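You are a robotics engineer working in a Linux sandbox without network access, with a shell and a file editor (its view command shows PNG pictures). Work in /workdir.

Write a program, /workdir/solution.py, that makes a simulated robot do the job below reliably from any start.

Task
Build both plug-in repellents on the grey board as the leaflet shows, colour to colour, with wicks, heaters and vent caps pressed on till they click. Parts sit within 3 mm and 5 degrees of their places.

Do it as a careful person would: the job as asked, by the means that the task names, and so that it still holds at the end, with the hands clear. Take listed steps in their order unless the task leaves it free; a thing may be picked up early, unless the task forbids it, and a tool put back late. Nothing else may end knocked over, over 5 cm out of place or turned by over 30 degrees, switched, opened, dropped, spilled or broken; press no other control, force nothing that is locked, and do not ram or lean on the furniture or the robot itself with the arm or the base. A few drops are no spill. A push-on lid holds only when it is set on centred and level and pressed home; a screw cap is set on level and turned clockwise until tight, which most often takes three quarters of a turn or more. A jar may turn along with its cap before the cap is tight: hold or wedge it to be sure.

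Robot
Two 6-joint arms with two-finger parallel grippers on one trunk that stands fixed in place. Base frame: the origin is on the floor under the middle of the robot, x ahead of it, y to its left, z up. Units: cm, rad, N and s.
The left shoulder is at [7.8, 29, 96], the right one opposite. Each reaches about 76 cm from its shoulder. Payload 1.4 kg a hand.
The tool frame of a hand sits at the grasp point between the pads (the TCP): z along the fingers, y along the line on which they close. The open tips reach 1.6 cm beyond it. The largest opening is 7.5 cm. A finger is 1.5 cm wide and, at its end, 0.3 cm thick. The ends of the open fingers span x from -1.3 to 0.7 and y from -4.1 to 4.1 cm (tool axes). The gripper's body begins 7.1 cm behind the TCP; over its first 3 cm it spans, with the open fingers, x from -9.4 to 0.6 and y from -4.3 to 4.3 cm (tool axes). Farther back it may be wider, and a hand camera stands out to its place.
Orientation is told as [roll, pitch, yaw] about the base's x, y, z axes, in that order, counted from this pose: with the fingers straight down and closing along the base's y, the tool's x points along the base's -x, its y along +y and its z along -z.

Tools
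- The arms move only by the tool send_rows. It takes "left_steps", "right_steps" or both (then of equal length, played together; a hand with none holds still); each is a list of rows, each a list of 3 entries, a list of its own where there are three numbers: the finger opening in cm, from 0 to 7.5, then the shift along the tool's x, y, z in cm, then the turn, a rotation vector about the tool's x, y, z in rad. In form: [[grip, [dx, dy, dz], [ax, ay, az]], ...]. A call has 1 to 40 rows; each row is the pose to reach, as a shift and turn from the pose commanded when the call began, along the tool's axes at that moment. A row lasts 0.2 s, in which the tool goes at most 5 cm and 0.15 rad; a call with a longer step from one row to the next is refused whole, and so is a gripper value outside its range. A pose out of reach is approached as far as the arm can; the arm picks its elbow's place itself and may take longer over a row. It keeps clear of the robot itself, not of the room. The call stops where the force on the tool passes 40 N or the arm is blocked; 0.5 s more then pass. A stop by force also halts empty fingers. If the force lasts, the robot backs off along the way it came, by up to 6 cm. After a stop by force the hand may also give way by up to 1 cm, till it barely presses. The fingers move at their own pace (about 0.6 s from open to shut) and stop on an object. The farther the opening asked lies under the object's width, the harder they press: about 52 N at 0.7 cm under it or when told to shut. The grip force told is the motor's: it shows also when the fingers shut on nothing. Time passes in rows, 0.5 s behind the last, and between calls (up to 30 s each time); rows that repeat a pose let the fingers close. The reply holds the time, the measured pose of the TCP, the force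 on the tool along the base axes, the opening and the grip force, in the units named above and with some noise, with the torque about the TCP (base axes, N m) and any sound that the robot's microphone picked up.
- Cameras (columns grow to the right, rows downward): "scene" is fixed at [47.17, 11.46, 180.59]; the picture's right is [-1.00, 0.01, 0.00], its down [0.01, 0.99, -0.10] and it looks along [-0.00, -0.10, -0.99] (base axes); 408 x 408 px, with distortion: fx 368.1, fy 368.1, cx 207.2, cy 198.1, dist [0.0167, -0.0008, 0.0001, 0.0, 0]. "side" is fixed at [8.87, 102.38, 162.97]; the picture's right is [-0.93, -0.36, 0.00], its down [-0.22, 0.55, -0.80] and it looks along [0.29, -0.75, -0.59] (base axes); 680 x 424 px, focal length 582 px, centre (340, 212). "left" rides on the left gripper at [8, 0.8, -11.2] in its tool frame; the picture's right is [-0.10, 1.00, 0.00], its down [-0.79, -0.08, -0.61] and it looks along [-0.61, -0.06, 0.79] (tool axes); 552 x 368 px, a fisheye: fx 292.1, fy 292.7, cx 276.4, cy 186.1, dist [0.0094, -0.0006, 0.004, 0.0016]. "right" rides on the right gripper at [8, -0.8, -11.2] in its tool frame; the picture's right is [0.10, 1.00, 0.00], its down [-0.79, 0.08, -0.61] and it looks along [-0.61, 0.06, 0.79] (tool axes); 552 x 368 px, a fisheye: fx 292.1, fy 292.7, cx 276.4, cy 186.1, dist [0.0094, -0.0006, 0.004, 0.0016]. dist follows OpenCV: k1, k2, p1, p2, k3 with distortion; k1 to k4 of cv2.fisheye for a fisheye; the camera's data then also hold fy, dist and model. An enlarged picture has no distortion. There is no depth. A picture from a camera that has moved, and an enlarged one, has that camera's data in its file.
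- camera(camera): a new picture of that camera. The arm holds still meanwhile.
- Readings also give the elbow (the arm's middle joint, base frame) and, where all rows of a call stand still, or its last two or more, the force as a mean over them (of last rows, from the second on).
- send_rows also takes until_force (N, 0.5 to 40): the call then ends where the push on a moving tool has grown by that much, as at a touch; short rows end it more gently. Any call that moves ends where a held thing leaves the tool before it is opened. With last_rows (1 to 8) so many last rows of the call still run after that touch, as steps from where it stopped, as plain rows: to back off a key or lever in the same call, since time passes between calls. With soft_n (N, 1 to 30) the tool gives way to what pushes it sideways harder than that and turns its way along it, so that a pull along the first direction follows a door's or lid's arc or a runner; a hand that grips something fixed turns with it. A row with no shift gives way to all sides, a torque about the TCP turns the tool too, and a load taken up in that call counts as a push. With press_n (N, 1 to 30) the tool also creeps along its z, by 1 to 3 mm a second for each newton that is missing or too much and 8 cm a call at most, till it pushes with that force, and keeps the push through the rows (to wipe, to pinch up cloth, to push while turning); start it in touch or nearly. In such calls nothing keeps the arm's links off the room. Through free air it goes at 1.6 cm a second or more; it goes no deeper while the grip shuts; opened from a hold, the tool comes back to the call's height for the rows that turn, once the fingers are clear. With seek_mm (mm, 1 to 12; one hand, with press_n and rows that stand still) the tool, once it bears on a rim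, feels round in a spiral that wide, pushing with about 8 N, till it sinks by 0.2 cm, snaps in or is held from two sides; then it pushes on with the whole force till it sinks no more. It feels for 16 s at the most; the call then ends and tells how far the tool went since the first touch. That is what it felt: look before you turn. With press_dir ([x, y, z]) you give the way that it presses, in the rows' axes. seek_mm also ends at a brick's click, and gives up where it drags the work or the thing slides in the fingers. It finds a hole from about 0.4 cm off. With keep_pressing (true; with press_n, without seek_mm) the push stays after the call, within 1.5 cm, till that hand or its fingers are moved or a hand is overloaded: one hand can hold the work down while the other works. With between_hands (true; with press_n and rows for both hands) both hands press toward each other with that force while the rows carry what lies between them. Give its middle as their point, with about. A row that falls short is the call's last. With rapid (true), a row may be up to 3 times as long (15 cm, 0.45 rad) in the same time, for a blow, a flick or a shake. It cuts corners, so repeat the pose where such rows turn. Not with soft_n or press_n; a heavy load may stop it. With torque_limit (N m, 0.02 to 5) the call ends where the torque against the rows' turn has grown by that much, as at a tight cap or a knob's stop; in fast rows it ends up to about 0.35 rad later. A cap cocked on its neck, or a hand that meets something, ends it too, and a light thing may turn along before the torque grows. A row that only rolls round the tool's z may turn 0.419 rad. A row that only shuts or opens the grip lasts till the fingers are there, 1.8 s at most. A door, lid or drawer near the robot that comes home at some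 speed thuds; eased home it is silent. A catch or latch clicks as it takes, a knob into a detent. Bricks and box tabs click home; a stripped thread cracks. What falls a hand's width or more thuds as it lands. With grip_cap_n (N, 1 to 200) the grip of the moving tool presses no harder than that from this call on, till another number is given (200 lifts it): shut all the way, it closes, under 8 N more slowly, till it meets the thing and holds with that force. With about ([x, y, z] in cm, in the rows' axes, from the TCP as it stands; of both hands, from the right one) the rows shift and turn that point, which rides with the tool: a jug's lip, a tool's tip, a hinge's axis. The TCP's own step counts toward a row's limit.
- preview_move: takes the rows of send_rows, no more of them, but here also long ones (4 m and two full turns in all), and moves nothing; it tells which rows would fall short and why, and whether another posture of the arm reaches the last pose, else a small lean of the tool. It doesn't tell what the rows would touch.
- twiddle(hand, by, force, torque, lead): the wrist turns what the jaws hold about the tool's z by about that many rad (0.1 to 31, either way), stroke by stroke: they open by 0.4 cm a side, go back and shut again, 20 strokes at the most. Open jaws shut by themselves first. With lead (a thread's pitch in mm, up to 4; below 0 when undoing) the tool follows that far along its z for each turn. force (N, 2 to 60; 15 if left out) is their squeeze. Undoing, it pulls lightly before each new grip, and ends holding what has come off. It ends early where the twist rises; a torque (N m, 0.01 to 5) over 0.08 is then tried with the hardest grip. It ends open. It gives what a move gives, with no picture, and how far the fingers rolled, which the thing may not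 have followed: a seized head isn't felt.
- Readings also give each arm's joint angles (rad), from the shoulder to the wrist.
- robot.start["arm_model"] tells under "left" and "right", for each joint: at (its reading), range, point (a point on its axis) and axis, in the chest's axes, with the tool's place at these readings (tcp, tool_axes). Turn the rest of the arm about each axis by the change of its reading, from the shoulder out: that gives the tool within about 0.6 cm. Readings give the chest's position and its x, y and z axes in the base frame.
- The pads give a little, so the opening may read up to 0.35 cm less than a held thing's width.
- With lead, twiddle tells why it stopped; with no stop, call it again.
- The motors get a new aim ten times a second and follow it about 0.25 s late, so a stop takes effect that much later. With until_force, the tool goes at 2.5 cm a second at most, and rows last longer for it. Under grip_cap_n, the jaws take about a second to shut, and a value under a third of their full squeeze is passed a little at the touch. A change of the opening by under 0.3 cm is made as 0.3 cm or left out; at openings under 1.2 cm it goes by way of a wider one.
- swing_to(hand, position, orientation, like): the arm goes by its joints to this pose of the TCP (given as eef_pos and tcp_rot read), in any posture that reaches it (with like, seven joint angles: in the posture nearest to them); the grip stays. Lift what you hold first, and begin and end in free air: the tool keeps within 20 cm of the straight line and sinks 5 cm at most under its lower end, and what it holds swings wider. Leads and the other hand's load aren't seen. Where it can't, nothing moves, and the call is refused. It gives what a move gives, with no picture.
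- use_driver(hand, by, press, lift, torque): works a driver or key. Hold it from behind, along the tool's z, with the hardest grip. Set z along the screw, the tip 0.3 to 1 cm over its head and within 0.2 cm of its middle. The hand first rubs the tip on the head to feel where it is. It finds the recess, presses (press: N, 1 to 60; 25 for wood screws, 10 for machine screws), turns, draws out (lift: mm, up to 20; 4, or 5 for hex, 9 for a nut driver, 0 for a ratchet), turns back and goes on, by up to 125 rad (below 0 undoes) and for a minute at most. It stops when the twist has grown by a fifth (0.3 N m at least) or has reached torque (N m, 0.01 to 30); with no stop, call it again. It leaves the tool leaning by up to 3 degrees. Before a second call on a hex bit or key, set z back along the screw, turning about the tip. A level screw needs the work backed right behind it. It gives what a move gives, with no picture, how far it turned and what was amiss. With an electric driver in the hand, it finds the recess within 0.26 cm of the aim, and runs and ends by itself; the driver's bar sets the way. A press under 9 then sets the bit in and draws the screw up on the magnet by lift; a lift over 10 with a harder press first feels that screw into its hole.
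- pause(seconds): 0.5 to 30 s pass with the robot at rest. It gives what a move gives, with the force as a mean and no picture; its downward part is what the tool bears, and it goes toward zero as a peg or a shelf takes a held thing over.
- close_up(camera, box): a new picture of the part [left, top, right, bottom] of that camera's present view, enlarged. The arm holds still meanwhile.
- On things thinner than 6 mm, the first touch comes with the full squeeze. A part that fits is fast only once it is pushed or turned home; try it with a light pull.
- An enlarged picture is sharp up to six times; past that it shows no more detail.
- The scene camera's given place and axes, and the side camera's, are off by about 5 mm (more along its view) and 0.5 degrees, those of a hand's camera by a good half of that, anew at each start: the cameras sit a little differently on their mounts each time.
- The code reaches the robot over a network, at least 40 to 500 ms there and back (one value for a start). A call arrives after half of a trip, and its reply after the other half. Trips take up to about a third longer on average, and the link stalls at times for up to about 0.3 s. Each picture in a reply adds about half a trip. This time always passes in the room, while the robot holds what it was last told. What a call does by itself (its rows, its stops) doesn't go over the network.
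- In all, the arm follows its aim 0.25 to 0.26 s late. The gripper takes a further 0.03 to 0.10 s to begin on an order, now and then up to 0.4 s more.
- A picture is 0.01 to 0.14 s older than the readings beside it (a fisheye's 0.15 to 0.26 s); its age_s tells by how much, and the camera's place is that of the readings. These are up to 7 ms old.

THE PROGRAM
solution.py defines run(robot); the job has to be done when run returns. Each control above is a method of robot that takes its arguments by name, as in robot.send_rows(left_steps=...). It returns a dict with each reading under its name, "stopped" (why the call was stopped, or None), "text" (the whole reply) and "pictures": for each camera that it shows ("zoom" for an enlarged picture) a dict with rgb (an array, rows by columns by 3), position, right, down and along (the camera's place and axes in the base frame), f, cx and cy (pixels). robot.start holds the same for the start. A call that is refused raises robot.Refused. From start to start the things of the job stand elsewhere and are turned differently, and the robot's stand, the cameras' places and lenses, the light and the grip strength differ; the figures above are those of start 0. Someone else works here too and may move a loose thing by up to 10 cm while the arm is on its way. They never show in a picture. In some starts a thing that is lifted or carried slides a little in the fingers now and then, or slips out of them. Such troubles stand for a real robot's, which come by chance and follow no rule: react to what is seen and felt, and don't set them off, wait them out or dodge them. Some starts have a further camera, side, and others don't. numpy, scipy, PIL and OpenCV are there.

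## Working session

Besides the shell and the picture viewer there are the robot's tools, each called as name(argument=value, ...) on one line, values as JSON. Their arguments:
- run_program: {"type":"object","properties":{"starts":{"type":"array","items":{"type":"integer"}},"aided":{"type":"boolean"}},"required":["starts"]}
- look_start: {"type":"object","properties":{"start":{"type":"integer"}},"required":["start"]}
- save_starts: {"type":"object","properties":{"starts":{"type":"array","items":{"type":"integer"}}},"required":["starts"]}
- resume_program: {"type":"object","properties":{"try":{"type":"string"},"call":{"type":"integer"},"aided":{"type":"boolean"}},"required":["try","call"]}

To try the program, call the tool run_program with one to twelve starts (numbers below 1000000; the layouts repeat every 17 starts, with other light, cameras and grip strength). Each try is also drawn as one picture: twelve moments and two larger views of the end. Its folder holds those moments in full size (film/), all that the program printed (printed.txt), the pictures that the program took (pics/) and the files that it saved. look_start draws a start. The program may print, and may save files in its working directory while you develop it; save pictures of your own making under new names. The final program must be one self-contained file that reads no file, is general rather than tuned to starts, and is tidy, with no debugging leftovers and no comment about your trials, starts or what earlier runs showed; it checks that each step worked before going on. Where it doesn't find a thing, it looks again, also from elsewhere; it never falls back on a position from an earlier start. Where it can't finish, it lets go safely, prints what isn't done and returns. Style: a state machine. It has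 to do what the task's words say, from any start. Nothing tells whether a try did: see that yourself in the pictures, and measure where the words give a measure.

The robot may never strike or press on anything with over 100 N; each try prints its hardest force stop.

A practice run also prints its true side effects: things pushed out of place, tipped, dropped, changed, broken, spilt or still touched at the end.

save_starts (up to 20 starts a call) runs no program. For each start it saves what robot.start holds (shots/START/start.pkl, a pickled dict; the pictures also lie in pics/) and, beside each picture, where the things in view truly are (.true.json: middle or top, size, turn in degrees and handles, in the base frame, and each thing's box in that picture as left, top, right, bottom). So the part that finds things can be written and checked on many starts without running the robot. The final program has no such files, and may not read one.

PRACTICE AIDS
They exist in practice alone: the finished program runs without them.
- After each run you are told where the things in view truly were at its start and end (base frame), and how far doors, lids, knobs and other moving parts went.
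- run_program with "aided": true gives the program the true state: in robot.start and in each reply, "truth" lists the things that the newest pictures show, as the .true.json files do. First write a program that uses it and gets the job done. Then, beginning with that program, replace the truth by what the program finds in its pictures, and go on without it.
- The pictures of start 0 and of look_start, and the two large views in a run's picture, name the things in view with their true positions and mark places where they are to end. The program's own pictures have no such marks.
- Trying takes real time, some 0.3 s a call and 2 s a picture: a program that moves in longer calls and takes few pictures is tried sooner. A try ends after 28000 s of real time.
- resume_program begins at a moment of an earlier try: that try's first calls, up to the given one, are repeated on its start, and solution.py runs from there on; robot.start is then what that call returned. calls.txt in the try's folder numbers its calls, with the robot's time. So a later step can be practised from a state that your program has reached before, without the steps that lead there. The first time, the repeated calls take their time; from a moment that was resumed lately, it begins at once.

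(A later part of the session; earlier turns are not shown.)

```bash
cd /workdir && cat src/i_job.py
```

```text
# ---------------------------------------------------------------- the job

STEPS = {"bottle": {colour: BOTTLE for colour in SIDES}, "wick": {colour: WICK for colour in SIDES},
         "heater": HEATER, "cap": CAP}
PRESS_FORCES, MOST_PRESSES, MOST_EFFORT = (19, 29, 36, 38), 5, 22


def fit(view, kind, frame, others, reach, stiffness):
    """Finds a thing within reach (cm) of its expected pose in a close view. Gives the share that fits, and the pose."""
    ray, grain, best = apply(frame, kind.middle) - view.camera[:3, 3], 0.15 + 0.03 * kind.radius, (0.0, frame)
    steps = grain * np.array([2, 1.4, 1, 0.6, 0.3, 0.15])
    yaws = (0.1, -0.1, 0.22, -0.22) if reach > 2 else ()
    for farther, yaw in [(0, 0), (0.07, 0), (-0.07, 0)] + [(0, yaw) for yaw in yaws]:
        start = turned_about(shifted(frame, farther * ray), kind.middle, yaw)
        start = slide(view, kind.shape, start, others, reach, grain)[1]
        best = best_of([best, refine(view, kind.shape, start, others, frame, stiffness, steps)])
        if best[0] > 0.7:
            break
    for farther in (0.02, -0.02, 0.035, -0.035):
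        if 0.35 < best[0] < 0.82:
            start = slide(view, kind.shape, shifted(best[1], farther * ray), others, 0.3, 0.06)[1]
            best = best_of([best, refine(view, kind.shape, start, others, frame, stiffness, steps[3:])])
    keep(view, [(kind.shape, best[1])], others, kind.name)  # DEV
    return best


def all_ways(kind, frame):
    """Poses about the same middle, turned every way in even steps."""
    count, spins = (100, [0]) if kind.turned else (50, np.radians(range(0, 360, 30)))
    return [pose(apply(frame, kind.middle)) @ spin(Z * 2.4 * index) @ spin(Y * math.acos(1 - (2 * index + 1) / count))
            @ spin(Z * angle) @ pose(-kind.middle) for index in range(count) for angle in spins]


def fit_loose(view, kind, frame, others, reach, stiffness):
    """Like fit, for a part that may lie tipped, the other way round or, failing that, any way at all."""
    across = unit(np.cross(Z, frame[:3, 2])) if abs(frame[2, 2]) < 0.9 else X
    tilts = [0 * Z] + [angle * axis for axis in (across, np.cross(Z, across)) for angle in (0.22, -0.22)]
    best = (0.0, frame)
    for tilt in tilts[:3 if kind.turned and abs(frame[2, 2]) < 0.7 else 5]:
        for start in both_ways(kind, frame, True):
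            share, seen = fit(view, kind, tipped(kind, start, tilt), others, reach, stiffness)
            best = best_of([best, (share, seen), fit(view, kind, seen, others, 0.8, stiffness)])
        if best[0] > 0.8:
            return best
    starts = [slide(view, kind.shape, start, others, reach, 0.4) for start in all_ways(kind, frame)]
    for _, start in ranked(starts)[:10]:
        for _ in range(3):
            share, start = fit(view, kind, start, others, 0.8, stiffness)
            best = best_of([best, (share, start)])
    return best


def aligned(kind, frame, goal):
    """The goal pose; for a turned part, spun about its axis to lie nearest to frame."""
    if not kind.turned:
        return goal
    relative = inv(goal) @ frame
    return goal @ spin(Z * math.atan2(relative[1, 0] - relative[0, 1], relative[0, 0] + relative[1, 1]))


def misfit(part, seat):
    """How far the part strays sideways from over its seat at the most, and how high over it it is."""
    off = inv(aligned(part.kind, part.pose, seat)) @ part.pose
    return np.linalg.norm((apply(off, part.kind.cloud) - part.kind.cloud)[:, :2], axis=1).max(), off[2, 3]


class Job:
    """The state machine. Each state is a method that gives the next state."""

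    def __init__(self, robot):
        self.room, self.arms = Room(robot), [Arm(robot, hand) for hand in HANDS]
        self.failures = Trouble, robot.Refused, np.linalg.LinAlgError, ValueError, LookupError, cv2.error
        self.arm = self.part = self.place = self.move = None
        self.built, self.unheard, self.presses, self.effort, self.is_upset = {}, [], 0, 0, False

    def run(self, state):
        while state:
            note("state", state.__name__)  # DEV
            try:
                state = state()
            except self.failures as trouble:
                print("Trouble:", trouble)
                note("TROUBLE", trouble)  # DEV
                self.effort += 2
                state = self.recover if self.effort < MOST_EFFORT + 8 else self.give_up

    @property
    def way(self):
        return SEATS[self.place[0]]

    def seat(self, name, colour):
        """Where a part belongs. A wick goes by its bottle, which has some play in its ring."""
        seat = self.room.board.pose @ pose((SIDES[colour], RING_Y, SEATS[name].height))
        if name == "wick":
            seat[:2, 3] = apply(self.built["bottle", colour].pose, Z * 5)[:2]
        return seat

    def take_arm(self, arm):
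        for other in self.arms:
            if other is not arm:
                other.park(self.room.things)
        self.arm = arm

    # ------------------------------------------------------------ seeing with the hand's camera

    def bodies_near(self, *left_out):
        tool = self.arm.tool[:3, 3]
        return [self.arm.fingers] + [thing.body for thing in self.room.without(*left_out)
                                     if np.linalg.norm(thing.middle - tool) < 32]

    def sight(self, thing, reach):
        """Corrects the arm's place by a thing that it sees. Gives the picture, which also takes in the current part.

        The heaters and caps that are home have no play, so they count as part of the board."""
        arm, kind = self.arm, copy.copy(thing.kind)
        fixed = [part for part in self.built.values() if thing.kind is BOARD and part.kind not in (BOTTLE, WICK)]
        for part in fixed:
            kind.shape = kind.shape.joined(part.kind.shape, (inv(thing.pose) @ part.pose)[:3, 3])
        if arm.mount_share < 0.8 and arm.opening > 2.5 and not arm.part:
            arm.calibrate()
        view = arm.look(np.vstack([thing.points, around(thing.middle, kind.radius * 0.6 + reach), self.part.points]))
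        others, stiffness = self.bodies_near(thing, *fixed), springs(1.5, 0.06)
        is_loose = thing.doubted and kind.name in SEATS
        share, seen = (fit_loose if is_loose else fit)(view, kind, thing.pose, others, reach, stiffness)
        offset = apply(seen, kind.middle) - thing.middle
        note("sight", kind.name, is_loose, round(share, 2), offset, np.degrees(turn_of(seen @ inv(thing.pose))), seen[2, :3])  # DEV
        if share < (0.55 if is_loose else 0.45) or (np.linalg.norm(offset) > 3.6 and not thing.doubted):
            thing.handled = thing.doubted = True
            if is_loose:
                self.room.refute(thing)
            raise Trouble(f"the {kind.name} is not where it was")
        if is_loose:
            arms_share = min(1.5 / np.linalg.norm(offset), 1) * (seen[:3, 2] @ thing.pose[:3, 2] > 0)
            frame = shifted(levelled(kind, seen), -arms_share * offset)
            thing.pose, thing.doubted = lowered(self.room.without(thing), kind, frame), False
        elif thing is not self.room.board:
            thing.pose = turned_about(thing.pose, kind.middle, turn_of(seen @ inv(thing.pose))[2])
        arm.believe(thing.pose @ inv(seen) @ arm.tool)
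        note("  arm", arm.hand, (arm.tool - arm.read)[:3, 3], np.degrees(turn_of(arm.tool @ inv(arm.read))), "q", arm.joints(arm.tool)[0], np.degrees(arm.offsets[3:]))  # DEV
        self.room.all(ROBOT)[0].pose = pose((arm.tool - arm.read)[:3, 3] * [1, 1, 0])
        view.camera = arm.tool @ arm.mount
        return view

    def measure(self, view, starts, stiffness, least=0.45):
        """The pose of the current part as this picture shows it, or else a closer one; None if neither does."""
        part, best = self.part, (least, None)
        for closer in (False, True)[view is None:]:
            view = self.arm.look(around(part.middle, part.kind.radius + 1.0)) if closer else view
            for start in starts:
                share, seen = 0.0, start
                for _ in range(4):
                    before, (share, seen) = seen, fit(view, part.kind, seen, self.bodies_near(part), 1.2, stiffness)
                    if angle_between(before, seen) < 0.04:
                        break
                best = best_of([best, (share, seen)])
                note("measure", closer, round(share, 2))  # DEV
                if best[0] > (0.6 if closer else 0.68):
                    return best[1]
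        return best[1]

    def sight_held(self, view=None):
        """Finds how the part sits in the fingers, in which it may have slid or swung."""
        arm = self.arm
        starts = [arm.tool @ spin(Y * pitch) @ inv(arm.grip.tool) for pitch in (0, 0.22, -0.22, 0.45, -0.45)]
        seen = self.measure(view, starts, springs((0.4, 0.1, 0.4), (0.02, 0.12, 0.03), arm.tool[:3, :3]))
        if seen is not None:
            note("held", (apply(seen, self.part.kind.middle) - self.part.middle) @ arm.tool[:3, :3], np.degrees(turn_of(seen @ inv(self.part.pose)) @ arm.tool[:3, :3]))  # DEV
            arm.grip = arm.grip._replace(tool=inv(seen) @ arm.tool)
            arm.take_along()

    def sight_with_bottle(self, bottle):
        """Finds the held wick and the bottle that takes it in one close picture."""
        view = self.arm.look(np.vstack([around(self.part.middle, WICK.radius + 0.8), bottle.points]))
        self.sight_held(view)
        share, seen = fit(view, BOTTLE, bottle.pose, self.bodies_near(bottle), 0.5, springs((0.1, 0.1, 0.01), 0.002))
        note("support", round(share, 2), (seen - bottle.pose)[:3, 3])  # DEV
        if share > 0.45:
            self.room.mount(bottle, seen)

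    def sight_seated(self, reach):
        """Gives the height over its seat of the part that was put there, unless it has gone astray."""
        part, seat = self.part, self.seat(*self.place)
        view = self.sight(self.room.board, reach)
        cocked = [tipped(part.kind, shifted(part.pose, 1.2 * side + 0.5 * Z), 0.3 * np.cross(Z, side))
                  for side in (X, Y, -X, -Y)]
        least = 0.5 if part.kind is WICK else 0.6
        seen = self.measure(view, [part.pose, *cocked], springs((0.2, 0.2, 0.6), 0.06), least)
        if seen is not None:
            self.room.mount(part, seen)
        stray, height = misfit(part, seat)
        note("seated", (inv(seat) @ part.pose)[:3, 3], np.degrees(turn_of(inv(aligned(part.kind, part.pose, seat)) @ part.pose)), round(stray, 2))  # DEV
        if not self.arm.clicked and (seen is None or stray > 0.9 or not -0.6 < height < self.way.engaged + 0.2):
            self.unseat(seen is not None)
        return height

    def unseat(self, is_seen=True):
        del self.room.mounted[self.part]
        if not is_seen:
            self.room.forget(self.part)
        raise Trouble(f"the {self.place[0]} does not sit on its place")

    # ------------------------------------------------------------ states: finding and choosing

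    def survey(self):
        """Parks the arms and finds the things with the fixed cameras."""
        self.take_arm(None)
        self.is_upset = False
        self.room.survey()
        return self.look_around if self.room.missing() else self.choose

    def look_around(self):
        """Searches with the hands' cameras for what the fixed ones don't show."""
        for arm, bearing in itertools.product(self.arms, (0.3, -0.3, -0.9)):
            if self.room.missing():
                self.take_arm(arm)
                arm.swing(OUTWARD[arm.hand] * bearing)
                self.room.search(arm, Paints(arm.overview()))
        return self.choose

    def glance(self):
        """Checks between steps that nothing has been moved."""
        return self.survey if self.room.is_disturbed() else self.choose

    def choose(self):
        """Takes the next step of the leaflet, with the part and seat that suit each other best."""
        room, self.effort = self.room, self.effort + 1
        steps = [(name, colour) for name in STEPS for colour in SIDES if (name, colour) not in self.built]
        if not steps or self.effort > MOST_EFFORT or not room.all(BOARD):
            return self.finish
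        if self.part in room.mounted and self.place in steps:
            return self.press
        options = [(plan_move(room.things, self.arms, part, self.seat(*place), room.rests(part)), part, place)
                   for place in steps if place[0] == steps[0][0]
                   for part in room.all(STEPS[place[0]][place[1]]) if part not in room.mounted]
        if not options:
            raise Trouble(f"no {steps[0][0]} is in sight")

        def total(option):
            move, part, place = option
            rest = [other.cost if other else 100 for other, thing, seat in options
                    if thing is not part and seat != place]
            return min(rest, default=0) + (1.01 * move.cost - 0.5 * (move.arm is self.arm) if move else 101)

        self.move, self.part, self.place = min(options, key=total)
        note("choose", self.place, self.part.middle, [row[0] and round(float(row[0].cost), 1) for row in options], self.move and (self.move.arm.hand, self.move.grip.width, self.move.seated))  # DEV
        self.presses = 0
        if self.move and self.move.awkwardness < 8:
            return self.fetch
        return self.inspect if self.part.doubted else self.make_room

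    def inspect(self):
        """Finds out from close by how a part lies that seems hard to grip."""
        arm, tool = plan_look(self.room.things, self.arms, self.part)
        if arm is None:
            return self.make_room
        self.take_arm(arm)
        arm.gap = 7.5
        arm.travel(self.room.things, tool)
        self.sight(self.part, 3.5)
        return self.choose

    def replan(self, direct=True):
        """Finds a new way on for the part that is in the hand."""
        arm, self.effort = self.arm, self.effort + 1
        move = plan_move(self.room.things, self.arms, self.part, self.seat(*self.place), self.room.rests(self.part),
                         (arm, arm.grip), direct and self.effort < MOST_EFFORT)
        self.move = (move or self.move._replace(goal=self.move.start, seated=False))._replace(start=self.move.start)
        return self.carry

    # ------------------------------------------------------------ states: moving a part

    def hover(self, thing, tool, height, gap):
        """Brings the hand over a tool pose, which turns with the thing as that is seen.

        Gives the pose, or None if the thing turns out to lie in another way."""
        arm, on_thing, up = self.arm, inv(thing.pose) @ tool, thing.pose[2, :3]
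        arm.gap = gap
        arm.travel(self.room.things, backed(tool, height))
        for reach in (3.5, 1.0, 1.0):
            self.sight(thing, reach)
            if np.linalg.norm(thing.pose[2, :3] - up) > 0.1 or angle_between(thing.pose @ on_thing, tool) > 0.8:
                return None
            tool = thing.pose @ on_thing
            above = backed(tool, arm.tool[2, 3] - tool[2, 3])
            if distance_between(above, arm.tool) < 1.0 and angle_between(above, arm.tool) < 0.06:
                break
            arm.line(backed(tool, height - 1))
        return tool

    def reach_down(self, thing, tool):
        arm = self.arm
        arm.line(backed(tool, 3.5), backed(tool, 1.0))
        for _ in range(3):
            arm.line(tool, pace=0.5, until_force=15)
            if distance_between(tool, arm.tool) < 0.2:
                break
        note("down", arm.reply["stopped"], arm.tool[:3, 3] - tool[:3, 3], arm.force)  # DEV
        if distance_between(tool, arm.tool) > 0.6:
            thing.handled = True
            raise Trouble(f"the fingers don't get down to the {thing.kind.name}")

    def make_room(self):
        """Slides a part that is hard to grip, or the block that is in the way, over the table."""
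        drag = plan_drag(self.room.things, self.arms, self.part, self.room.overhang)
        if self.move and (drag is None or drag.cost > self.move.awkwardness):
            return self.fetch
        if drag is None:
            if self.part.doubted:
                self.room.refute(self.part)
            raise Trouble(f"the {self.part.kind.name} is out of reach")
        note("drag", drag.how, drag.arm.hand, round(drag.cost, 1), drag.moved[0].middle, drag.shift)  # DEV
        self.take_arm(drag.arm)
        tool = self.hover(drag.moved[0], drag.tool, 5.0, max(drag.gap, 2.8))
        if tool is None:
            return self.choose
        drag.arm.gap = drag.gap
        {"hook": self.hook, "push": self.push, "shove": self.shove}[drag.how](drag, tool)
        for thing in drag.moved:
            thing.pose, thing.handled = shifted(thing.pose, drag.shift), True
        return self.survey

    def hook(self, drag, tool):
        """The finger weaves at first, to drop into the hole."""
        arm, way = self.arm, unit(drag.shift)
        tool = shifted(tool, -0.4 * way)
        arm.line(shifted(tool, Z * 2.5), shifted(tool, Z * 1.5), pace=0.6)
        arm.settle(shifted(tool, Z * 0.5), 0.15)
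        arm.touch(4, [arm.tool] * 6)
        note("on top", arm.tool[:3, 3] - tool[:3, 3], arm.force)  # DEV
        weave = [0.08 * row * way + 0.6 * math.sin(row * np.pi / 5) * np.cross(Z, way) for row in range(1, 16)]
        draw = np.linspace(weave[-1], drag.shift + 1.5 * way, 20)
        arm.touch(4, [shifted(arm.tool, step) for step in (*weave, *draw)])
        note("dragged", arm.tool[:3, 3] - tool[:3, 3], arm.force, arm.reply["stopped"])  # DEV
        arm.line(shifted(arm.tool, Z * 4.0))

    def push(self, drag, tool):
        """The part may turn or topple as it is pushed."""
        arm, way = self.arm, unit(drag.shift)
        self.reach_down(self.part, tool)
        arm.line(shifted(tool, drag.shift + way), pace=0.4, until_force=15)
        note("pushed", arm.tool[:3, 3] - tool[:3, 3], arm.force, arm.reply["stopped"])  # DEV
        arm.line(shifted(arm.tool, -way), shifted(arm.tool, Z * HOVER - way), pace=0.8)
        self.part.doubted = True

    def shove(self, drag, tool):
        """The block is gripped, and slides on the table."""
        arm = self.arm
        self.reach_down(drag.moved[0], tool)
        arm.set_gap(0.0, grip_cap_n=GRIP_FORCE)
        for _ in range(2):
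            arm.line(shifted(tool, drag.shift), pace=0.4, until_force=20)
            note("shoved", arm.tool[:3, 3] - tool[:3, 3], arm.force, arm.opening, arm.reply["stopped"])  # DEV
        arm.let_go(7.5)
        arm.line(backed(arm.tool, HOVER))

    def fetch(self):
        """Looks at the part from just above, grips it and lifts it."""
        part, move, arm = self.part, self.move, self.move.arm
        self.take_arm(arm)
        part.pose = move.start
        planned = part.pose @ move.grip.tool
        tool = self.hover(part, planned, HOVER, move.grip.gap)
        if tool is None or not is_usable(self.room.things, arm, tool, move.grip.gap, planned):
            return self.choose
        self.reach_down(part, tool)
        if move.grip.width < 1.0:
            arm.line(backed(tool, -0.4), pace=0.3)
        arm.grasp(part, move.grip)
        arm.line(shifted(arm.tool, Z * HOVER), pace=1.2)
        return self.carry

    def carry(self):
        """Takes the part to over its seat, or over the rest where it waits for a new grip."""
        arm, move = self.arm, self.move
        arm.travel(self.room.things, shifted(move.goal, Z * (self.way.clear if move.seated else HOVER)) @ arm.grip.tool)
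        return self.insert if move.seated else self.set_down

    def set_down(self):
        """Lowers the part till it bears on its rest, and lets go."""
        arm, part, goal = self.arm, self.part, self.move.goal
        for block in self.room.all(BLOCK):
            if rests_on(Thing(part.kind, goal), block):
                on_block = inv(block.pose) @ goal
                self.sight(block, 3.0)
                goal = block.pose @ on_block
        self.sight_held()
        tool, planned = aligned(part.kind, part.pose, goal) @ arm.grip.tool, goal @ self.move.grip.tool
        if not is_usable(self.room.without(part), arm, tool, arm.grip.gap, planned):
            tool = shifted(arm.tool, Z * (floor_of(part.kind, goal) - floor_of(part.kind, part.pose)))
        arm.line(shifted(tool, Z * 3.0), shifted(tool, Z * 1.5))
        for force in (3, 6):
            arm.touch(force, [shifted(tool, Z * (arm.tool - tool)[2, 3])] * 10)
            note("set down", arm.tool[:3, 3] - tool[:3, 3], arm.force)  # DEV
            if (arm.tool - tool)[2, 3] < 0.3:
                break
        arm.believe(shifted(arm.tool, Z * np.clip((tool - arm.tool)[2, 3], -1.5, 1.5)))
        arm.let_go(arm.grip.gap)
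        part.pose = shifted(goal, (part.pose - goal)[:3, 3] * [1, 1, 0])
        part.doubted = self.is_upset or part.kind is WICK
        arm.line(backed(arm.tool, HOVER))
        return self.survey if self.is_upset else self.choose

    def line_up(self):
        """Brings the held part to just over its seat. Gives the tool pose that has it home, if that can be had."""
        arm, part, way = self.arm, self.part, self.way
        for attempt in range(6):
            view = self.sight(self.room.board, 0.8 if attempt else 3.0)
            if part.kind is WICK:
                self.sight_with_bottle(self.built["bottle", self.place[1]])
            else:
                self.sight_held(view)
            seat = self.seat(*self.place)
            stray, height = misfit(part, seat)
            home = aligned(part.kind, part.pose, seat) @ arm.grip.tool
            note("align", (inv(seat) @ part.pose)[:3, 3], round(stray, 2))  # DEV
            if height < way.mouth + 0.7 and stray < 0.22 + 0.04 * attempt:
                return home
            tool, planned = shifted(np.array([home, self.move.goal @ self.move.grip.tool]), Z * way.lowest)
            if not is_usable(self.room.without(part), arm, tool, arm.grip.gap, planned):
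                return None
            arm.line(shifted(home, Z * max(height, way.mouth + 0.8)), shifted(home, Z * way.mouth), pace=0.8)
        raise Trouble(f"the {part.kind.name} does not line up with its place")

    def insert(self):
        """Lowers the part into its seat, feeling for the way in if it catches, and lets go once it is engaged."""
        arm, part, way = self.arm, self.part, self.way
        arm.clicked = False
        for attempt, force in enumerate((8, 12, 16)):
            home = self.line_up()
            if home is None:
                arm.line(shifted(arm.tool, Z * 3.0))
                return self.replan
            heights = (arm.tool - home)[2, 3] - 0.25, way.lowest or -0.2
            arm.line(*[shifted(home, Z * height) for height in heights], pace=0.45, until_force=force)
            note("lowered", bool(arm.reply["stopped"]), arm.tool[:3, 3] - home[:3, 3], arm.force)  # DEV
            if (attempt or part.kind not in (BOTTLE, WICK)) and (arm.tool - home)[2, 3] > way.engaged:
                arm.send([arm.tool] * 4, press_n=8, press_dir=(-arm.read[2, :3]).tolist(), seek_mm=4)
                note("sought", arm.tool[:3, 3] - home[:3, 3], arm.force, arm.reply["stopped"])  # DEV
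            off = (arm.tool - home)[:3, 3]
            if arm.clicked or (off[2] < way.engaged and np.linalg.norm(off[:2]) < 0.5 + way.engaged / 2):
                arm.let_go(arm.grip.gap)
                self.room.mount(part, aligned(part.kind, part.pose, self.seat(*self.place)))
                arm.line(backed(arm.tool, 4.0))
                return self.verify if arm.clicked or part.kind in (BOTTLE, WICK) else self.press
            arm.line(shifted(home, Z * way.mouth))
        raise Trouble(f"the {part.kind.name} does not go in")

    # ------------------------------------------------------------ states: pressing home and checking

    def straddle(self, tool):
        """Sets the fingers about the wick's rod, and rights a wick that leans with its collar on the bottle's rim."""
        arm, part = self.arm, self.part
        bore, collar, top = apply(part.pose, np.outer((1.9, 5.3, 6.5), Z)) * [1, 1, 0]
        upright, lean, leans = shifted(tool, bore - collar), top - bore, misfit(part, self.seat(*self.place))[1] > 0.33
        arm.line(*[shifted(upright, lean + Z * height) for height in (2.0, 0.7)], pace=0.8)
        arm.set_gap(self.way.press_gap)
        if leans:
            stops = [shifted(upright, Z * 0.7 + shift) for shift in (-0.4 * unit(lean), 0.3 * unit(lean), 0)]
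            arm.line(*stops, pace=0.2)
        return upright

    def press(self):
        """Presses the part home with the finger ends, till it clicks."""
        part, way = self.part, self.way
        arm, tool = plan_press(self.room.things, self.arms, part, self.arm)
        if arm is None:
            raise Trouble(f"the {part.kind.name} can't be pressed home")
        self.take_arm(arm)
        arm.gap, arm.clicked = 2.8, False
        arm.travel(self.room.things, shifted(tool, Z * 3.8))
        if part.kind is BOTTLE:
            return self.verify
        for reach in (3.0, 0.8):
            self.sight_seated(reach)
            tool = tip_pose(apply(part.pose, way.press_point), tool[:3, :3])
            if np.linalg.norm((tool - arm.tool)[:2, 3]) < 1.0:
                break
            arm.line(shifted(tool, Z * 2.8))
        self.presses += 1
        home = tip_pose(apply(self.seat(*self.place), way.press_point), tool[:3, :3])
        if part.kind is WICK:
            tool = self.straddle(tool)
        else:
            arm.gap = way.press_gap
            arm.line(shifted(tool, Z * 2.0), shifted(tool, Z * 0.6), pace=0.8)
        arm.touch(6, [shifted(tool, Z * (arm.tool - tool)[2, 3])] * 7)
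        note("touch", arm.tool[:3, 3] - home[:3, 3], arm.force)  # DEV
        is_perched = part.kind is WICK and (arm.tool - home)[2, 3] > 0.42 and self.presses < 3
        arm.push(lowest_tip(tool[:3, :3]), () if is_perched else PRESS_FORCES)
        note("eased", arm.tool[:3, 3] - home[:3, 3], arm.force)  # DEV
        arm.gap = 2.8
        arm.line(shifted(arm.tool, Z * 1.0), shifted(arm.tool, Z * 4.0))
        return self.verify

    def verify(self):
        """Counts the step as done if the part is seen on its seat and, unless it is a bottle, has clicked."""
        part, seat = self.part, self.seat(*self.place)
        height = self.sight_seated(1.5)
        if part.kind is BOTTLE:
            if height > 0.35:
                self.unseat()
        elif not self.arm.clicked:
            if self.presses < MOST_PRESSES:
                return self.press
            if height > 0.3:
                self.unseat()
            self.unheard.append(self.place)
        if part.kind is BOTTLE:
            seat[:2, 3] = part.middle[:2]
        self.room.mount(part, seat)
        self.built[self.place], self.effort, self.is_upset = part, 0, False
        return self.glance

    # ------------------------------------------------------------ states: trouble and the end

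    def recover(self):
        """Gets the hand clear. What it still holds is put aside; then the table is looked at anew.

        A part that has fallen from just over its seat is looked for there first."""
        arm, self.is_upset = self.arm, True
        if not arm or arm.parked:
            return self.survey
        arm.mishaps.append(arm.tool)
        part, seat = arm.part, arm.part and self.seat(*self.place)
        if part and arm.still_holds():
            arm.line(shifted(arm.tool, Z * 3.5))
            return self.replan(direct=False)
        if part and misfit(part, seat)[0] < 1.0:
            self.room.mount(part, aligned(part.kind, part.pose, shifted(seat, Z * self.way.engaged / 2)))
            arm.gap, arm.clicked = 2.8, False
        elif part:
            self.room.forget(part)
        arm.line(backed(arm.tool, 3.5))
        return self.verify if part in self.room.mounted else self.survey

    def give_up(self):
        """Lowers whatever is still held till it rests, and lets go of it."""
        for arm in self.arms:
            with contextlib.suppress(*self.failures):
                if arm.part:
                    arm.touch(3, [arm.tool] * 25)
                    arm.let_go(arm.grip.gap)
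                    arm.line(backed(arm.tool, HOVER))
        return self.finish

    def finish(self):
        """Takes the hands clear and tells how far the job has got."""
        for arm in self.arms:
            with contextlib.suppress(*self.failures):
                arm.park(self.room.things)
        undone = [f"{colour} {name}" for name in STEPS for colour in SIDES if (name, colour) not in self.built]
        print("Not done: " + ", ".join(undone) if undone else "Both repellents are built.")
        for name, colour in self.unheard:
            print(f"The {colour} {name} sits on its place, but was not heard to click.")


def run(robot):
    job = Job(robot)
    job.run(job.survey)
```

```bash
cd /workdir && cat src/f_plan.py
```

```text
# ---------------------------------------------------------------- planning grips and ways

HOVER, REGRASP_COST, LEAST_MARGIN, MOST_SHOVE, PARTS = 5.5, 3.5, 0.0, 3.5, np.linspace(0, 1, 6)
Move = collections.namedtuple("Move", "cost arm grip start goal seated awkwardness")
Drag = collections.namedtuple("Drag", "cost how arm moved tool gap shift")


def clearances(things, points, margins):
    """The distance of each point from the table and the things, in multiples of its margin."""
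    flat, margins = points.reshape(-1, 3), np.broadcast_to(margins, points.shape[:-1]).ravel()
    distance = flat[:, 2] - TABLE_Z
    for thing in things:
        corners = thing.points
        near = np.flatnonzero(flat[:, 2] < corners[:, 2].max() + 3 * margins)
        beyond = np.abs(flat[near, :2] - (corners.max(0) + corners.min(0))[:2] / 2) - np.ptp(corners, axis=0)[:2] / 2
        near = near[beyond.max(1) < 3 * margins[near] + 0.5]
        distance[near] = np.minimum(distance[near], thing.distance(flat[near]))
    return (distance / margins).reshape(points.shape[:-1])


def hand_room(things, arm, tools, gap, slack=0.0):
    """Room (1 is just enough) about the finger ends, and about the rest of the hand and arm, at each tool pose."""
    cloud = hand_cloud(round(gap, 1), OUTWARD[arm.hand])
    size = np.linalg.norm(cloud * [1, 0, 1], axis=1)
    room = clearances(things, placed(tools, cloud), 0.06 + 0.07 * size + slack)
    links = clearances(things, arm_points(arm.hand, arm.joints(tools)[0]), 5.0 + slack)
    return room[..., size < 3.5].min(-1), np.minimum(room[..., size >= 3.5].min(-1), links.min(-1) ** 3)


def backed(tools, distance):
    """Tool poses drawn back from a grip: upwards, but in the plane of the pads."""
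    across = tools[..., :3, 1]
    return shifted(tools, distance * unit(Z - across * across[..., 2:]))


def is_steep(tools):
    return (tools[..., 2, 2] < -0.4) & (np.abs(tools[..., 2, 1]) < 0.72)


def posture_costs(arm, tools, rise, least=LEAST_MARGIN):
    """How awkward each tool pose is for the arm, there and rise above it; infinite where it can't be had.

    Poses like those in which something went wrong count as awkward."""
    q, margin = arm.joints(tools)
    margin = np.minimum(margin, arm.joints(shifted(tools, Z * rise))[1])
    cost = 0.012 / np.maximum(margin, 0.03) ** 2 + 100 * np.maximum(0.03 - margin, 0) + q[..., 4:] ** 2 @ [0.5, 0.1]
    cost += 6 * tools[..., 2, 1] ** 2 + 2 * (1 + tools[..., 2, 2]) ** 2
    for mishap in arm.mishaps:
        cost += 2 * np.exp(-(((tools - mishap) / [0.45, 0.45, 0.45, 8]) ** 2).sum((-1, -2)))
    outer = (placed(tools, np.array([HAND_CAMERA, (-10, 0, -6.4)]))[..., 2] - [1.0, 0.0]).min(-1)
    return np.where((margin > least) & (outer > TABLE_Z + 0.8), cost, np.inf)


def room_costs(things, arm, tools, gap, rise, least=0.5):
    """How cramped each tool pose is, and the way up from it. With less than enough room it is a last resort."""
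    way = np.stack([backed(tools, part * rise) for part in (0, 0.25, 0.6, 1)], -3)
    ends, rest = (room.min(-1) for room in hand_room(things, arm, way, gap))
    room = np.minimum(ends, rest)
    cost = 0.7 * np.exp(1 - ends) + 2 * np.exp(1.5 * (1 - rest)) + (room < 1) * (6 + 20 * (1 - room))
    return np.where(room >= least, cost, np.inf)


def view_costs(things, tools, point):
    """How poorly the hand's camera sees a point from each tool pose: from too low, or past something."""
    rays = unit(placed(tools, HAND_CAMERA[None]) - point)
    others = [thing for thing in things if thing.distance(point[None])[0] > 0]
    hidden = clearances(others, point + rays * np.c_[[2, 3.5, 5, 7, 9]], 0.3).min(-1) < 1
    return 4 * np.maximum(1 - rays[..., 0, 2] / 0.5, 0) ** 2 + 2.0 * hidden


def is_usable(things, arm, tool, gap, planned):
    """Whether a tool pose will do in place of the planned one, now that the hand's camera has seen the place."""
    cost, before = posture_costs(arm, np.array([tool, planned]), 2.0, 0.004)
    return cost < before + 6 and room_costs(things, arm, tool, gap, 2.0, 0.25) < np.inf


def rate_grips(things, arms, kind, frame, grips, rise=HOVER, at_seat=False, checked=True):
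    """For a thing at frame: the cost of each grip for each arm, and the spin of the thing that has this cost.

    The hand comes from rise above the grip. At a seat its last look is from just above, and counts the more."""
    level = -math.atan2(frame[2, 0], frame[2, 1]) + np.pi / 2 if abs(frame[2, 2]) < 0.9 else 0.0
    angles = level + np.radians(np.arange(0, 360, 10)) if kind.turned else [0.0]
    frames = np.array([frame @ spin(Z * angle) for angle in angles])
    tools = frames[:, None] @ np.array([row.tool for row in grips])
    gaps, steep = np.array([row.gap for row in grips]), is_steep(tools)
    costs = np.full((len(arms), *steep.shape), np.inf)
    for arm, cost in zip(arms, costs):
        cost[steep] = posture_costs(arm, tools[steep], rise)
        chosen = np.isfinite(cost)
        eyes = shifted(tools[chosen], Z * (1.0 if at_seat else HOVER))
        cost[chosen] += (1 + at_seat) * view_costs(things * checked, eyes, apply(frame, kind.middle))
        for gap in np.unique(gaps) if checked else ():
            chosen = np.isfinite(cost) & (gaps == gap)
            if chosen.any():
                cost[chosen] += room_costs(things, arm, tools[chosen], gap, rise)
    return costs.min(1), frames[costs.argmin(1)]


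def plan_move(things, arms, part, seat, rests, held=None, direct=True):
    """The first move on the cheapest way of the part to its seat, with up to three stops at rests for a new grip.

    held is (arm, grip) when the part is in a hand already; without direct, the first move ends at a rest."""
    kind, way = part.kind, SEATS[part.kind.name]
    others = [thing for thing in things if thing is not part]
    grips = kind.grips + ([held[1]] if held else [])
    own = np.array([row.cost for row in grips])
    if held:
        start = np.full((len(arms), len(grips)), np.inf)
        start[arms.index(held[0]), -1] = 0.0
    else:
        start, start_frames = rate_grips(things, arms, kind, part.pose, grips)
    if not np.isfinite(start).any():
        return None
    goal, goal_frames = rate_grips(others, arms, kind, shifted(seat, Z * way.lowest), grips,
                                   way.clear - way.lowest, at_seat=True)
    goal += [0.0 if way.lowest else 0.8 * math.acos(-row.tool[2, 2]) ** 2 for row in grips]
    tables, checked = np.full((1, *goal.shape), np.inf), {}
    if rests and (not direct or (start + own + goal).min() > 2 * REGRASP_COST):
        tables = np.array([rate_grips(others, arms, kind, rest, grips, checked=False)[0] + 0.5 + cost
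                           for rest, cost in rests])
    for _ in range(60):
        # carry[n]: the cost from each grip on, with n stops at the most; onward[n]: the same from each rest on.
        carry, onward, ends = [own + goal], [], [goal, goal, goal if direct else goal + np.inf]
        for end in ends:
            onward.append(REGRASP_COST + (tables + carry[-1]).min((1, 2)))
            carry.append(own + np.minimum(end, (tables + onward[-1][:, None, None]).min(0)))
        total = start + carry[-1]
        first = choice = np.unravel_index(total.argmin(), total.shape)
        if not np.isfinite(total[first]):
            return None
        chain = []
        for depth in (2, 1, 0):
            if (own + ends[depth])[choice] <= carry[depth + 1][choice]:
                break
            chain.append((tables[:, choice[0], choice[1]] + onward[depth]).argmin())
            choice = np.unravel_index((tables[chain[-1]] + carry[depth]).argmin(), total.shape)
        if all(index in checked for index in chain):
            frame = checked[chain[0]][first] if chain else shifted(goal_frames[first], -Z * way.lowest)
            return Move(total[first], arms[first[0]], grips[first[1]], None if held else start_frames[first], frame,
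                        not chain, start[first])
        for index in set(chain) - set(checked):
            rest, cost = rests[index]
            tables[index], checked[index] = rate_grips(others + [Thing(kind, rest)], arms, kind, rest, grips)
            tables[index] += cost
    return None


def way_through(hand, corners, step=1.0):
    """Tool poses along a way through rows of joint angles, step rows of top speed apart and easing at the ends."""
    knots = np.linspace(0, len(corners) - 1, 30 * len(corners) - 29)
    rows = np.stack([np.interp(knots, np.arange(len(corners)), column) for column in np.transpose(corners)], 1)
    tools = forward(hand, rows)
    shifts = np.linalg.norm(np.diff(tools[:, :3, 3], axis=0), axis=1)
    turns = Rotation.from_matrix(tools[1:, :3, :3] @ tools[:-1, :3, :3].transpose(0, 2, 1)).magnitude()
    length = np.r_[0, np.cumsum(np.max([shifts / 4.2, turns / 0.135, np.abs(np.diff(rows, axis=0)).max(1) / 0.2], 0))]
    count = int(length[-1] / step) + 3
    speed = np.minimum(np.minimum(np.arange(count), np.arange(count)[::-1]) * 0.4 + 0.35, 1)
    marks = np.cumsum(speed) / speed.sum() * length[-1]
    return forward(hand, np.stack([np.interp(marks, length, column) for column in rows.T], 1))


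def drawn_back(hand, q, rise, pull):
    """The posture with the wrist higher by rise and nearer by pull, as far as the joints allow."""
    joint = arm_points(hand, q)[2] - BASE[hand]
    reach = math.hypot(*joint[:2]) - SHOULDER
    place = np.array([max(reach - pull, min(reach, 16.0)), joint[2] + rise])
    longest = max(UPPER + FORE - 1.5, math.hypot(reach, joint[2]))
    shoulder, elbow = bend_to(*place * min(1, longest / math.hypot(*place)))
    pitch = np.clip(q[1:4].sum() - shoulder - elbow, min(q[3], LOW[3] + 0.12), max(q[3], HIGH[3] - 0.12))
    return np.array([q[0], shoulder, elbow, pitch, *q[4:]])


def plan_way(things, arm, start, end, gaps, load=None):
    """The corners of a clear way between two postures.

    gaps is the fingers' opening at first and from then on; load holds the points of a held part, in the tool frame."""
    ends, best = arm.as_true(forward(arm.hand, np.array([start, end]))), (-np.inf, None)
    detours = itertools.product((0, 3, 6, 10, 15, 22), (0, 5, 12))
    for rise, pull in sorted(detours, key=lambda row: row[0] + 0.7 * row[1]):
        rises = np.maximum(ends[:, 2, 3].min() + rise - ends[:, 2, 3], 0)
        corners = [start, drawn_back(arm.hand, start, rises[0], pull), drawn_back(arm.hand, end, rises[1], pull), end]
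        tools = arm.as_true(way_through(arm.hand, corners, 0.4))
        away = np.linalg.norm(tools[:, None, :3, 3] - ends[:, :3, 3], axis=2).min(1)
        slack = np.minimum(0.3 * away, 1.8)[:, None]
        room = np.minimum(*hand_room(things, arm, tools, gaps[1], slack))
        room[:8] = np.min([room[:8], *hand_room(things, arm, tools[:8], gaps[0], slack[:8])], axis=0)
        if load is not None:
            room = np.minimum(room, clearances(things, placed(tools, load), 0.3 + slack).min(-1))
        worth = room.min() / np.clip(min(room[0], room[-1]), 0.3, 1)
        if worth > 0.95:
            return corners
        best = best_of([best, (worth, corners)])
    return best[1] if best[0] > 0.4 else None


def lowest_tip(axes):
    """The middle of the lowest edge of the finger ends, in the tool frame."""
    return np.array([TIP_FRONT if axes[2, 0] < 0 else TIP_BACK, -0.28 * np.clip(3 * axes[2, 1], -1, 1), TIP])


def tip_pose(point, axes):
    return pose(point, axes) @ pose(-lowest_tip(axes))


def plan_press(things, arms, part, busy):
    """The arm and tool pose that push most nearly straight down on a part with the finger ends.

    The busy arm is favoured, and so are fingers that close along the lean of a wick."""
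    way = SEATS[part.kind.name]
    point, best = apply(part.pose, way.press_point), (np.inf, None, None)
    tools = np.array([tip_pose(point, hand_axes(heading, tilt)) for heading in np.radians(np.arange(0, 360, 10))
                      for tilt in np.radians(np.arange(3, 52, 3))])
    across_lean = np.cross(tools[:, :3, 1], part.pose[:3, 2] * [1, 1, 0])[:, 2] * (part.kind is WICK)
    for arm in arms:
        cost = posture_costs(arm, tools, 3.0) + 1000 * across_lean ** 2
        chosen = np.flatnonzero(np.isfinite(cost))
        if len(chosen):
            joint = arm_points(arm.hand, arm.joints(tools[chosen])[0])[:, 2] - point
            cost = cost[chosen] + 12 * np.hypot(joint[:, 0], joint[:, 1]) / joint[:, 2] - (2.0 if arm is busy else 0)
            cost += room_costs(things, arm, shifted(tools[chosen], Z * 0.45), way.press_gap + 0.6, 3.0)
            best = min(best, (cost.min(), arm, tools[chosen[cost.argmin()]]), key=lambda row: row[0])
    return best[1:]


def plan_look(things, arms, part):
    """The arm and tool pose from which a hand's camera has a good view of a part."""
    tools = np.array([tip_pose(part.middle + Z * height, hand_axes(heading, tilt)) for height in (7, 10)
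                      for heading in np.radians(range(0, 360, 15)) for tilt in np.radians(range(0, 61, 12))])
    costs = np.array([posture_costs(arm, tools, 1.0) + room_costs(things, arm, tools, 7.5, 1.0, 1.2)
                      for arm in arms]) + view_costs(things, tools, part.middle) + 0.2 * tools[:, 2, 3]
    index, choice = np.unravel_index(costs.argmin(), costs.shape)
    return (arms[index], tools[choice]) if costs.min() < np.inf else (None, None)


def is_free(things, moved, shift):
    """Whether the moved things can slide by shift without coming nearer than a finger's width to the others."""
    points = np.vstack([thing.points for thing in moved]) + Z
    room = clearances([thing for thing in things if thing not in moved], points + np.outer(PARTS, shift)[:, None], 0.9)
    return room.min() > min(room[0].min() - 0.3, 1)


def grip_cost_after(things, arms, part, moved, shift):
    after = {thing: Thing(thing.kind, shifted(thing.pose, shift)) if thing in moved else thing for thing in things}
    return rate_grips(list(after.values()), arms, part.kind, after[part].pose, part.kind.grips)[0].min()


def sliding_cost(things, arm, tool, gap, shift):
    tools = tool + np.array([pose(part * shift) - np.eye(4) for part in PARTS])
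    return (0.3 * posture_costs(arm, tools, 3.0, -0.08) + room_costs(things, arm, tools, gap, 3.0)).max()


def hooks(things, arms, part):
    """The ways to draw a cap that lies flat to where it can be gripped, with a finger's corner in its hole."""
    others = [thing for thing in things if thing is not part]
    arm = min(arms, key=lambda arm: np.linalg.norm(part.middle - BASE[arm.hand]))
    inward = unit((BASE[arm.hand] - part.middle) * [1, 1, 0])
    spot, bearing = part.middle + 0.85 * Z + 0.3 * inward, math.atan2(-inward[1], -inward[0])
    angles = np.radians(list(itertools.product(range(-18, 19, 6), range(5, 72, 2), range(-100, 101, 10))))
    tools = np.array([tip_pose(spot, hand_axes(bearing + heading, tilt) @ turn(Z * roll))
                      for heading, tilt, roll in angles])
    bluntness = 5 * (0.7 - np.abs(tools[:, 2, :2]).min(1))
    costs = bluntness + 0.3 * posture_costs(arm, tools, 3.0, -0.08)
    costs[costs < np.inf] += room_costs(others, arm, tools[costs < np.inf], 0.0, 3.0)
    for angle, length in itertools.product(np.radians(range(-80, 81, 20)), (5, 8, 11, 14)):
        shift = length * turn(Z * angle) @ inward
        if is_free(things, [part], shift):
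            onward = 0.15 * length + angle ** 2 + 2 * grip_cost_after(things, arms, part, [part], shift)
            for index in np.argsort(costs)[:12]:
                cost = onward + bluntness[index] + sliding_cost(others, arm, tools[index], 0.0, shift)
                yield Drag(cost, "hook", arm, [part], tools[index], 0.0, shift)


def shoves(things, arms, part):
    """The ways to slide a block, and what stands on it, a little aside if it keeps the hand from the part."""
    for block in things:
        if block.kind is BLOCK and block.distance(part.points).min() < 9 and not rests_on(part, block):
            moved = [block] + [thing for thing in things if rests_on(thing, block)]
            costs = rate_grips(things, arms, BLOCK, block.pose, BLOCK.grips)[0]
            index, choice = np.unravel_index(costs.argmin(), costs.shape)
            arm, tool = arms[index], block.pose @ BLOCK.grips[choice].tool
            others = [thing for thing in things if thing not in moved]
            for angle in np.radians(range(0, 360, 45)):
                shift = block.first_place + MOST_SHOVE * block.pose[:3, :3] @ turn(Z * angle) @ X - block.middle
                if np.linalg.norm(shift) > 1.5 and is_free(things, moved, shift):
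                    cost = 2 + costs.min() + sliding_cost(others, arm, tool, 7.5, shift)
                    cost += grip_cost_after(things, arms, part, moved, shift)
                    yield Drag(cost, "shove", arm, moved, tool, 7.5, shift)


def behind(part, tools, gap, way):
    """The tool poses, drawn back against the way till the fingers can come down clear of the part."""
    backs = np.arange(part.kind.radius + 3, 0, -0.3)
    steps = np.array([[Z * rise - back * way for rise in (0, 1.5, 3)] for back in backs])
    points = placed(tools, hand_cloud(gap)[:72])[:, None, None] + steps[:, :, None]
    touches = part.distance(points.reshape(-1, 3)).reshape(len(tools), len(backs), -1).min(2) < 0.6
    return shifted(tools, -np.outer(backs[np.maximum(touches.argmax(1) - 1, 0)], way))


def pushes(things, arms, part):
    """The ways to push a part to where it can be gripped, with the finger ends set down behind it."""
    others, gap = [thing for thing in things if thing is not part], 0.0 if part.kind is WICK else 1.8
    spot = np.r_[part.middle[:2], max(part.middle[2] - 1.2, floor_of(part.kind, part.pose) + 0.6)]
    tools = np.array([tip_pose(spot, hand_axes(heading, tilt)) for heading in np.radians(range(0, 360, 15))
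                      for tilt in np.radians(range(0, 61, 12))])
    tools = tools[np.min([posture_costs(arm, tools, 3.0, -0.3) for arm in arms], axis=0) < np.inf]
    for angle in np.radians(range(0, 360, 15)) if len(tools) else ():
        way = turn(Z * angle) @ X
        starts = behind(part, tools, gap, way)
        costs = np.array([0.3 * posture_costs(arm, starts, 3.0) + room_costs(things, arm, starts, gap, HOVER)
                          for arm in arms]) + 2 * (starts[:, :3, 1] @ way) ** 2
        index, choice = np.unravel_index(costs.argmin(), costs.shape)
        for length in (4, 7, 11) if costs.min() < np.inf else ():
            arm, tool, shift = arms[index], starts[choice], length * way
            if is_free(things, [part], shift):
                cost = 3 + 0.15 * length + costs.min() + sliding_cost(others, arm, tool, gap, shift)
                cost += grip_cost_after(things, arms, part, [part], shift)
                yield Drag(cost, "push", arm, [part], tool, gap, shift)


def plan_drag(things, arms, part, overhang):
    """The best way to bring a part within the hand's reach by sliding it, or what is in the way, on the table."""
    drags = list(shoves(things, arms, part))
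    if part.kind.name == "cap" and is_spinless(part.kind, part.pose):
        drags += hooks(things, arms, part)
    if min((drag.cost for drag in drags), default=np.inf) > 12:
        drags += pushes(things, arms, part)
    drags = [drag for drag in drags if drag.cost < np.inf
             and overhang(drag.moved[0].middle + drag.shift) < max(overhang(drag.moved[0].middle), 0) + 1]
    return min(drags, key=lambda drag: drag.cost, default=None)
```

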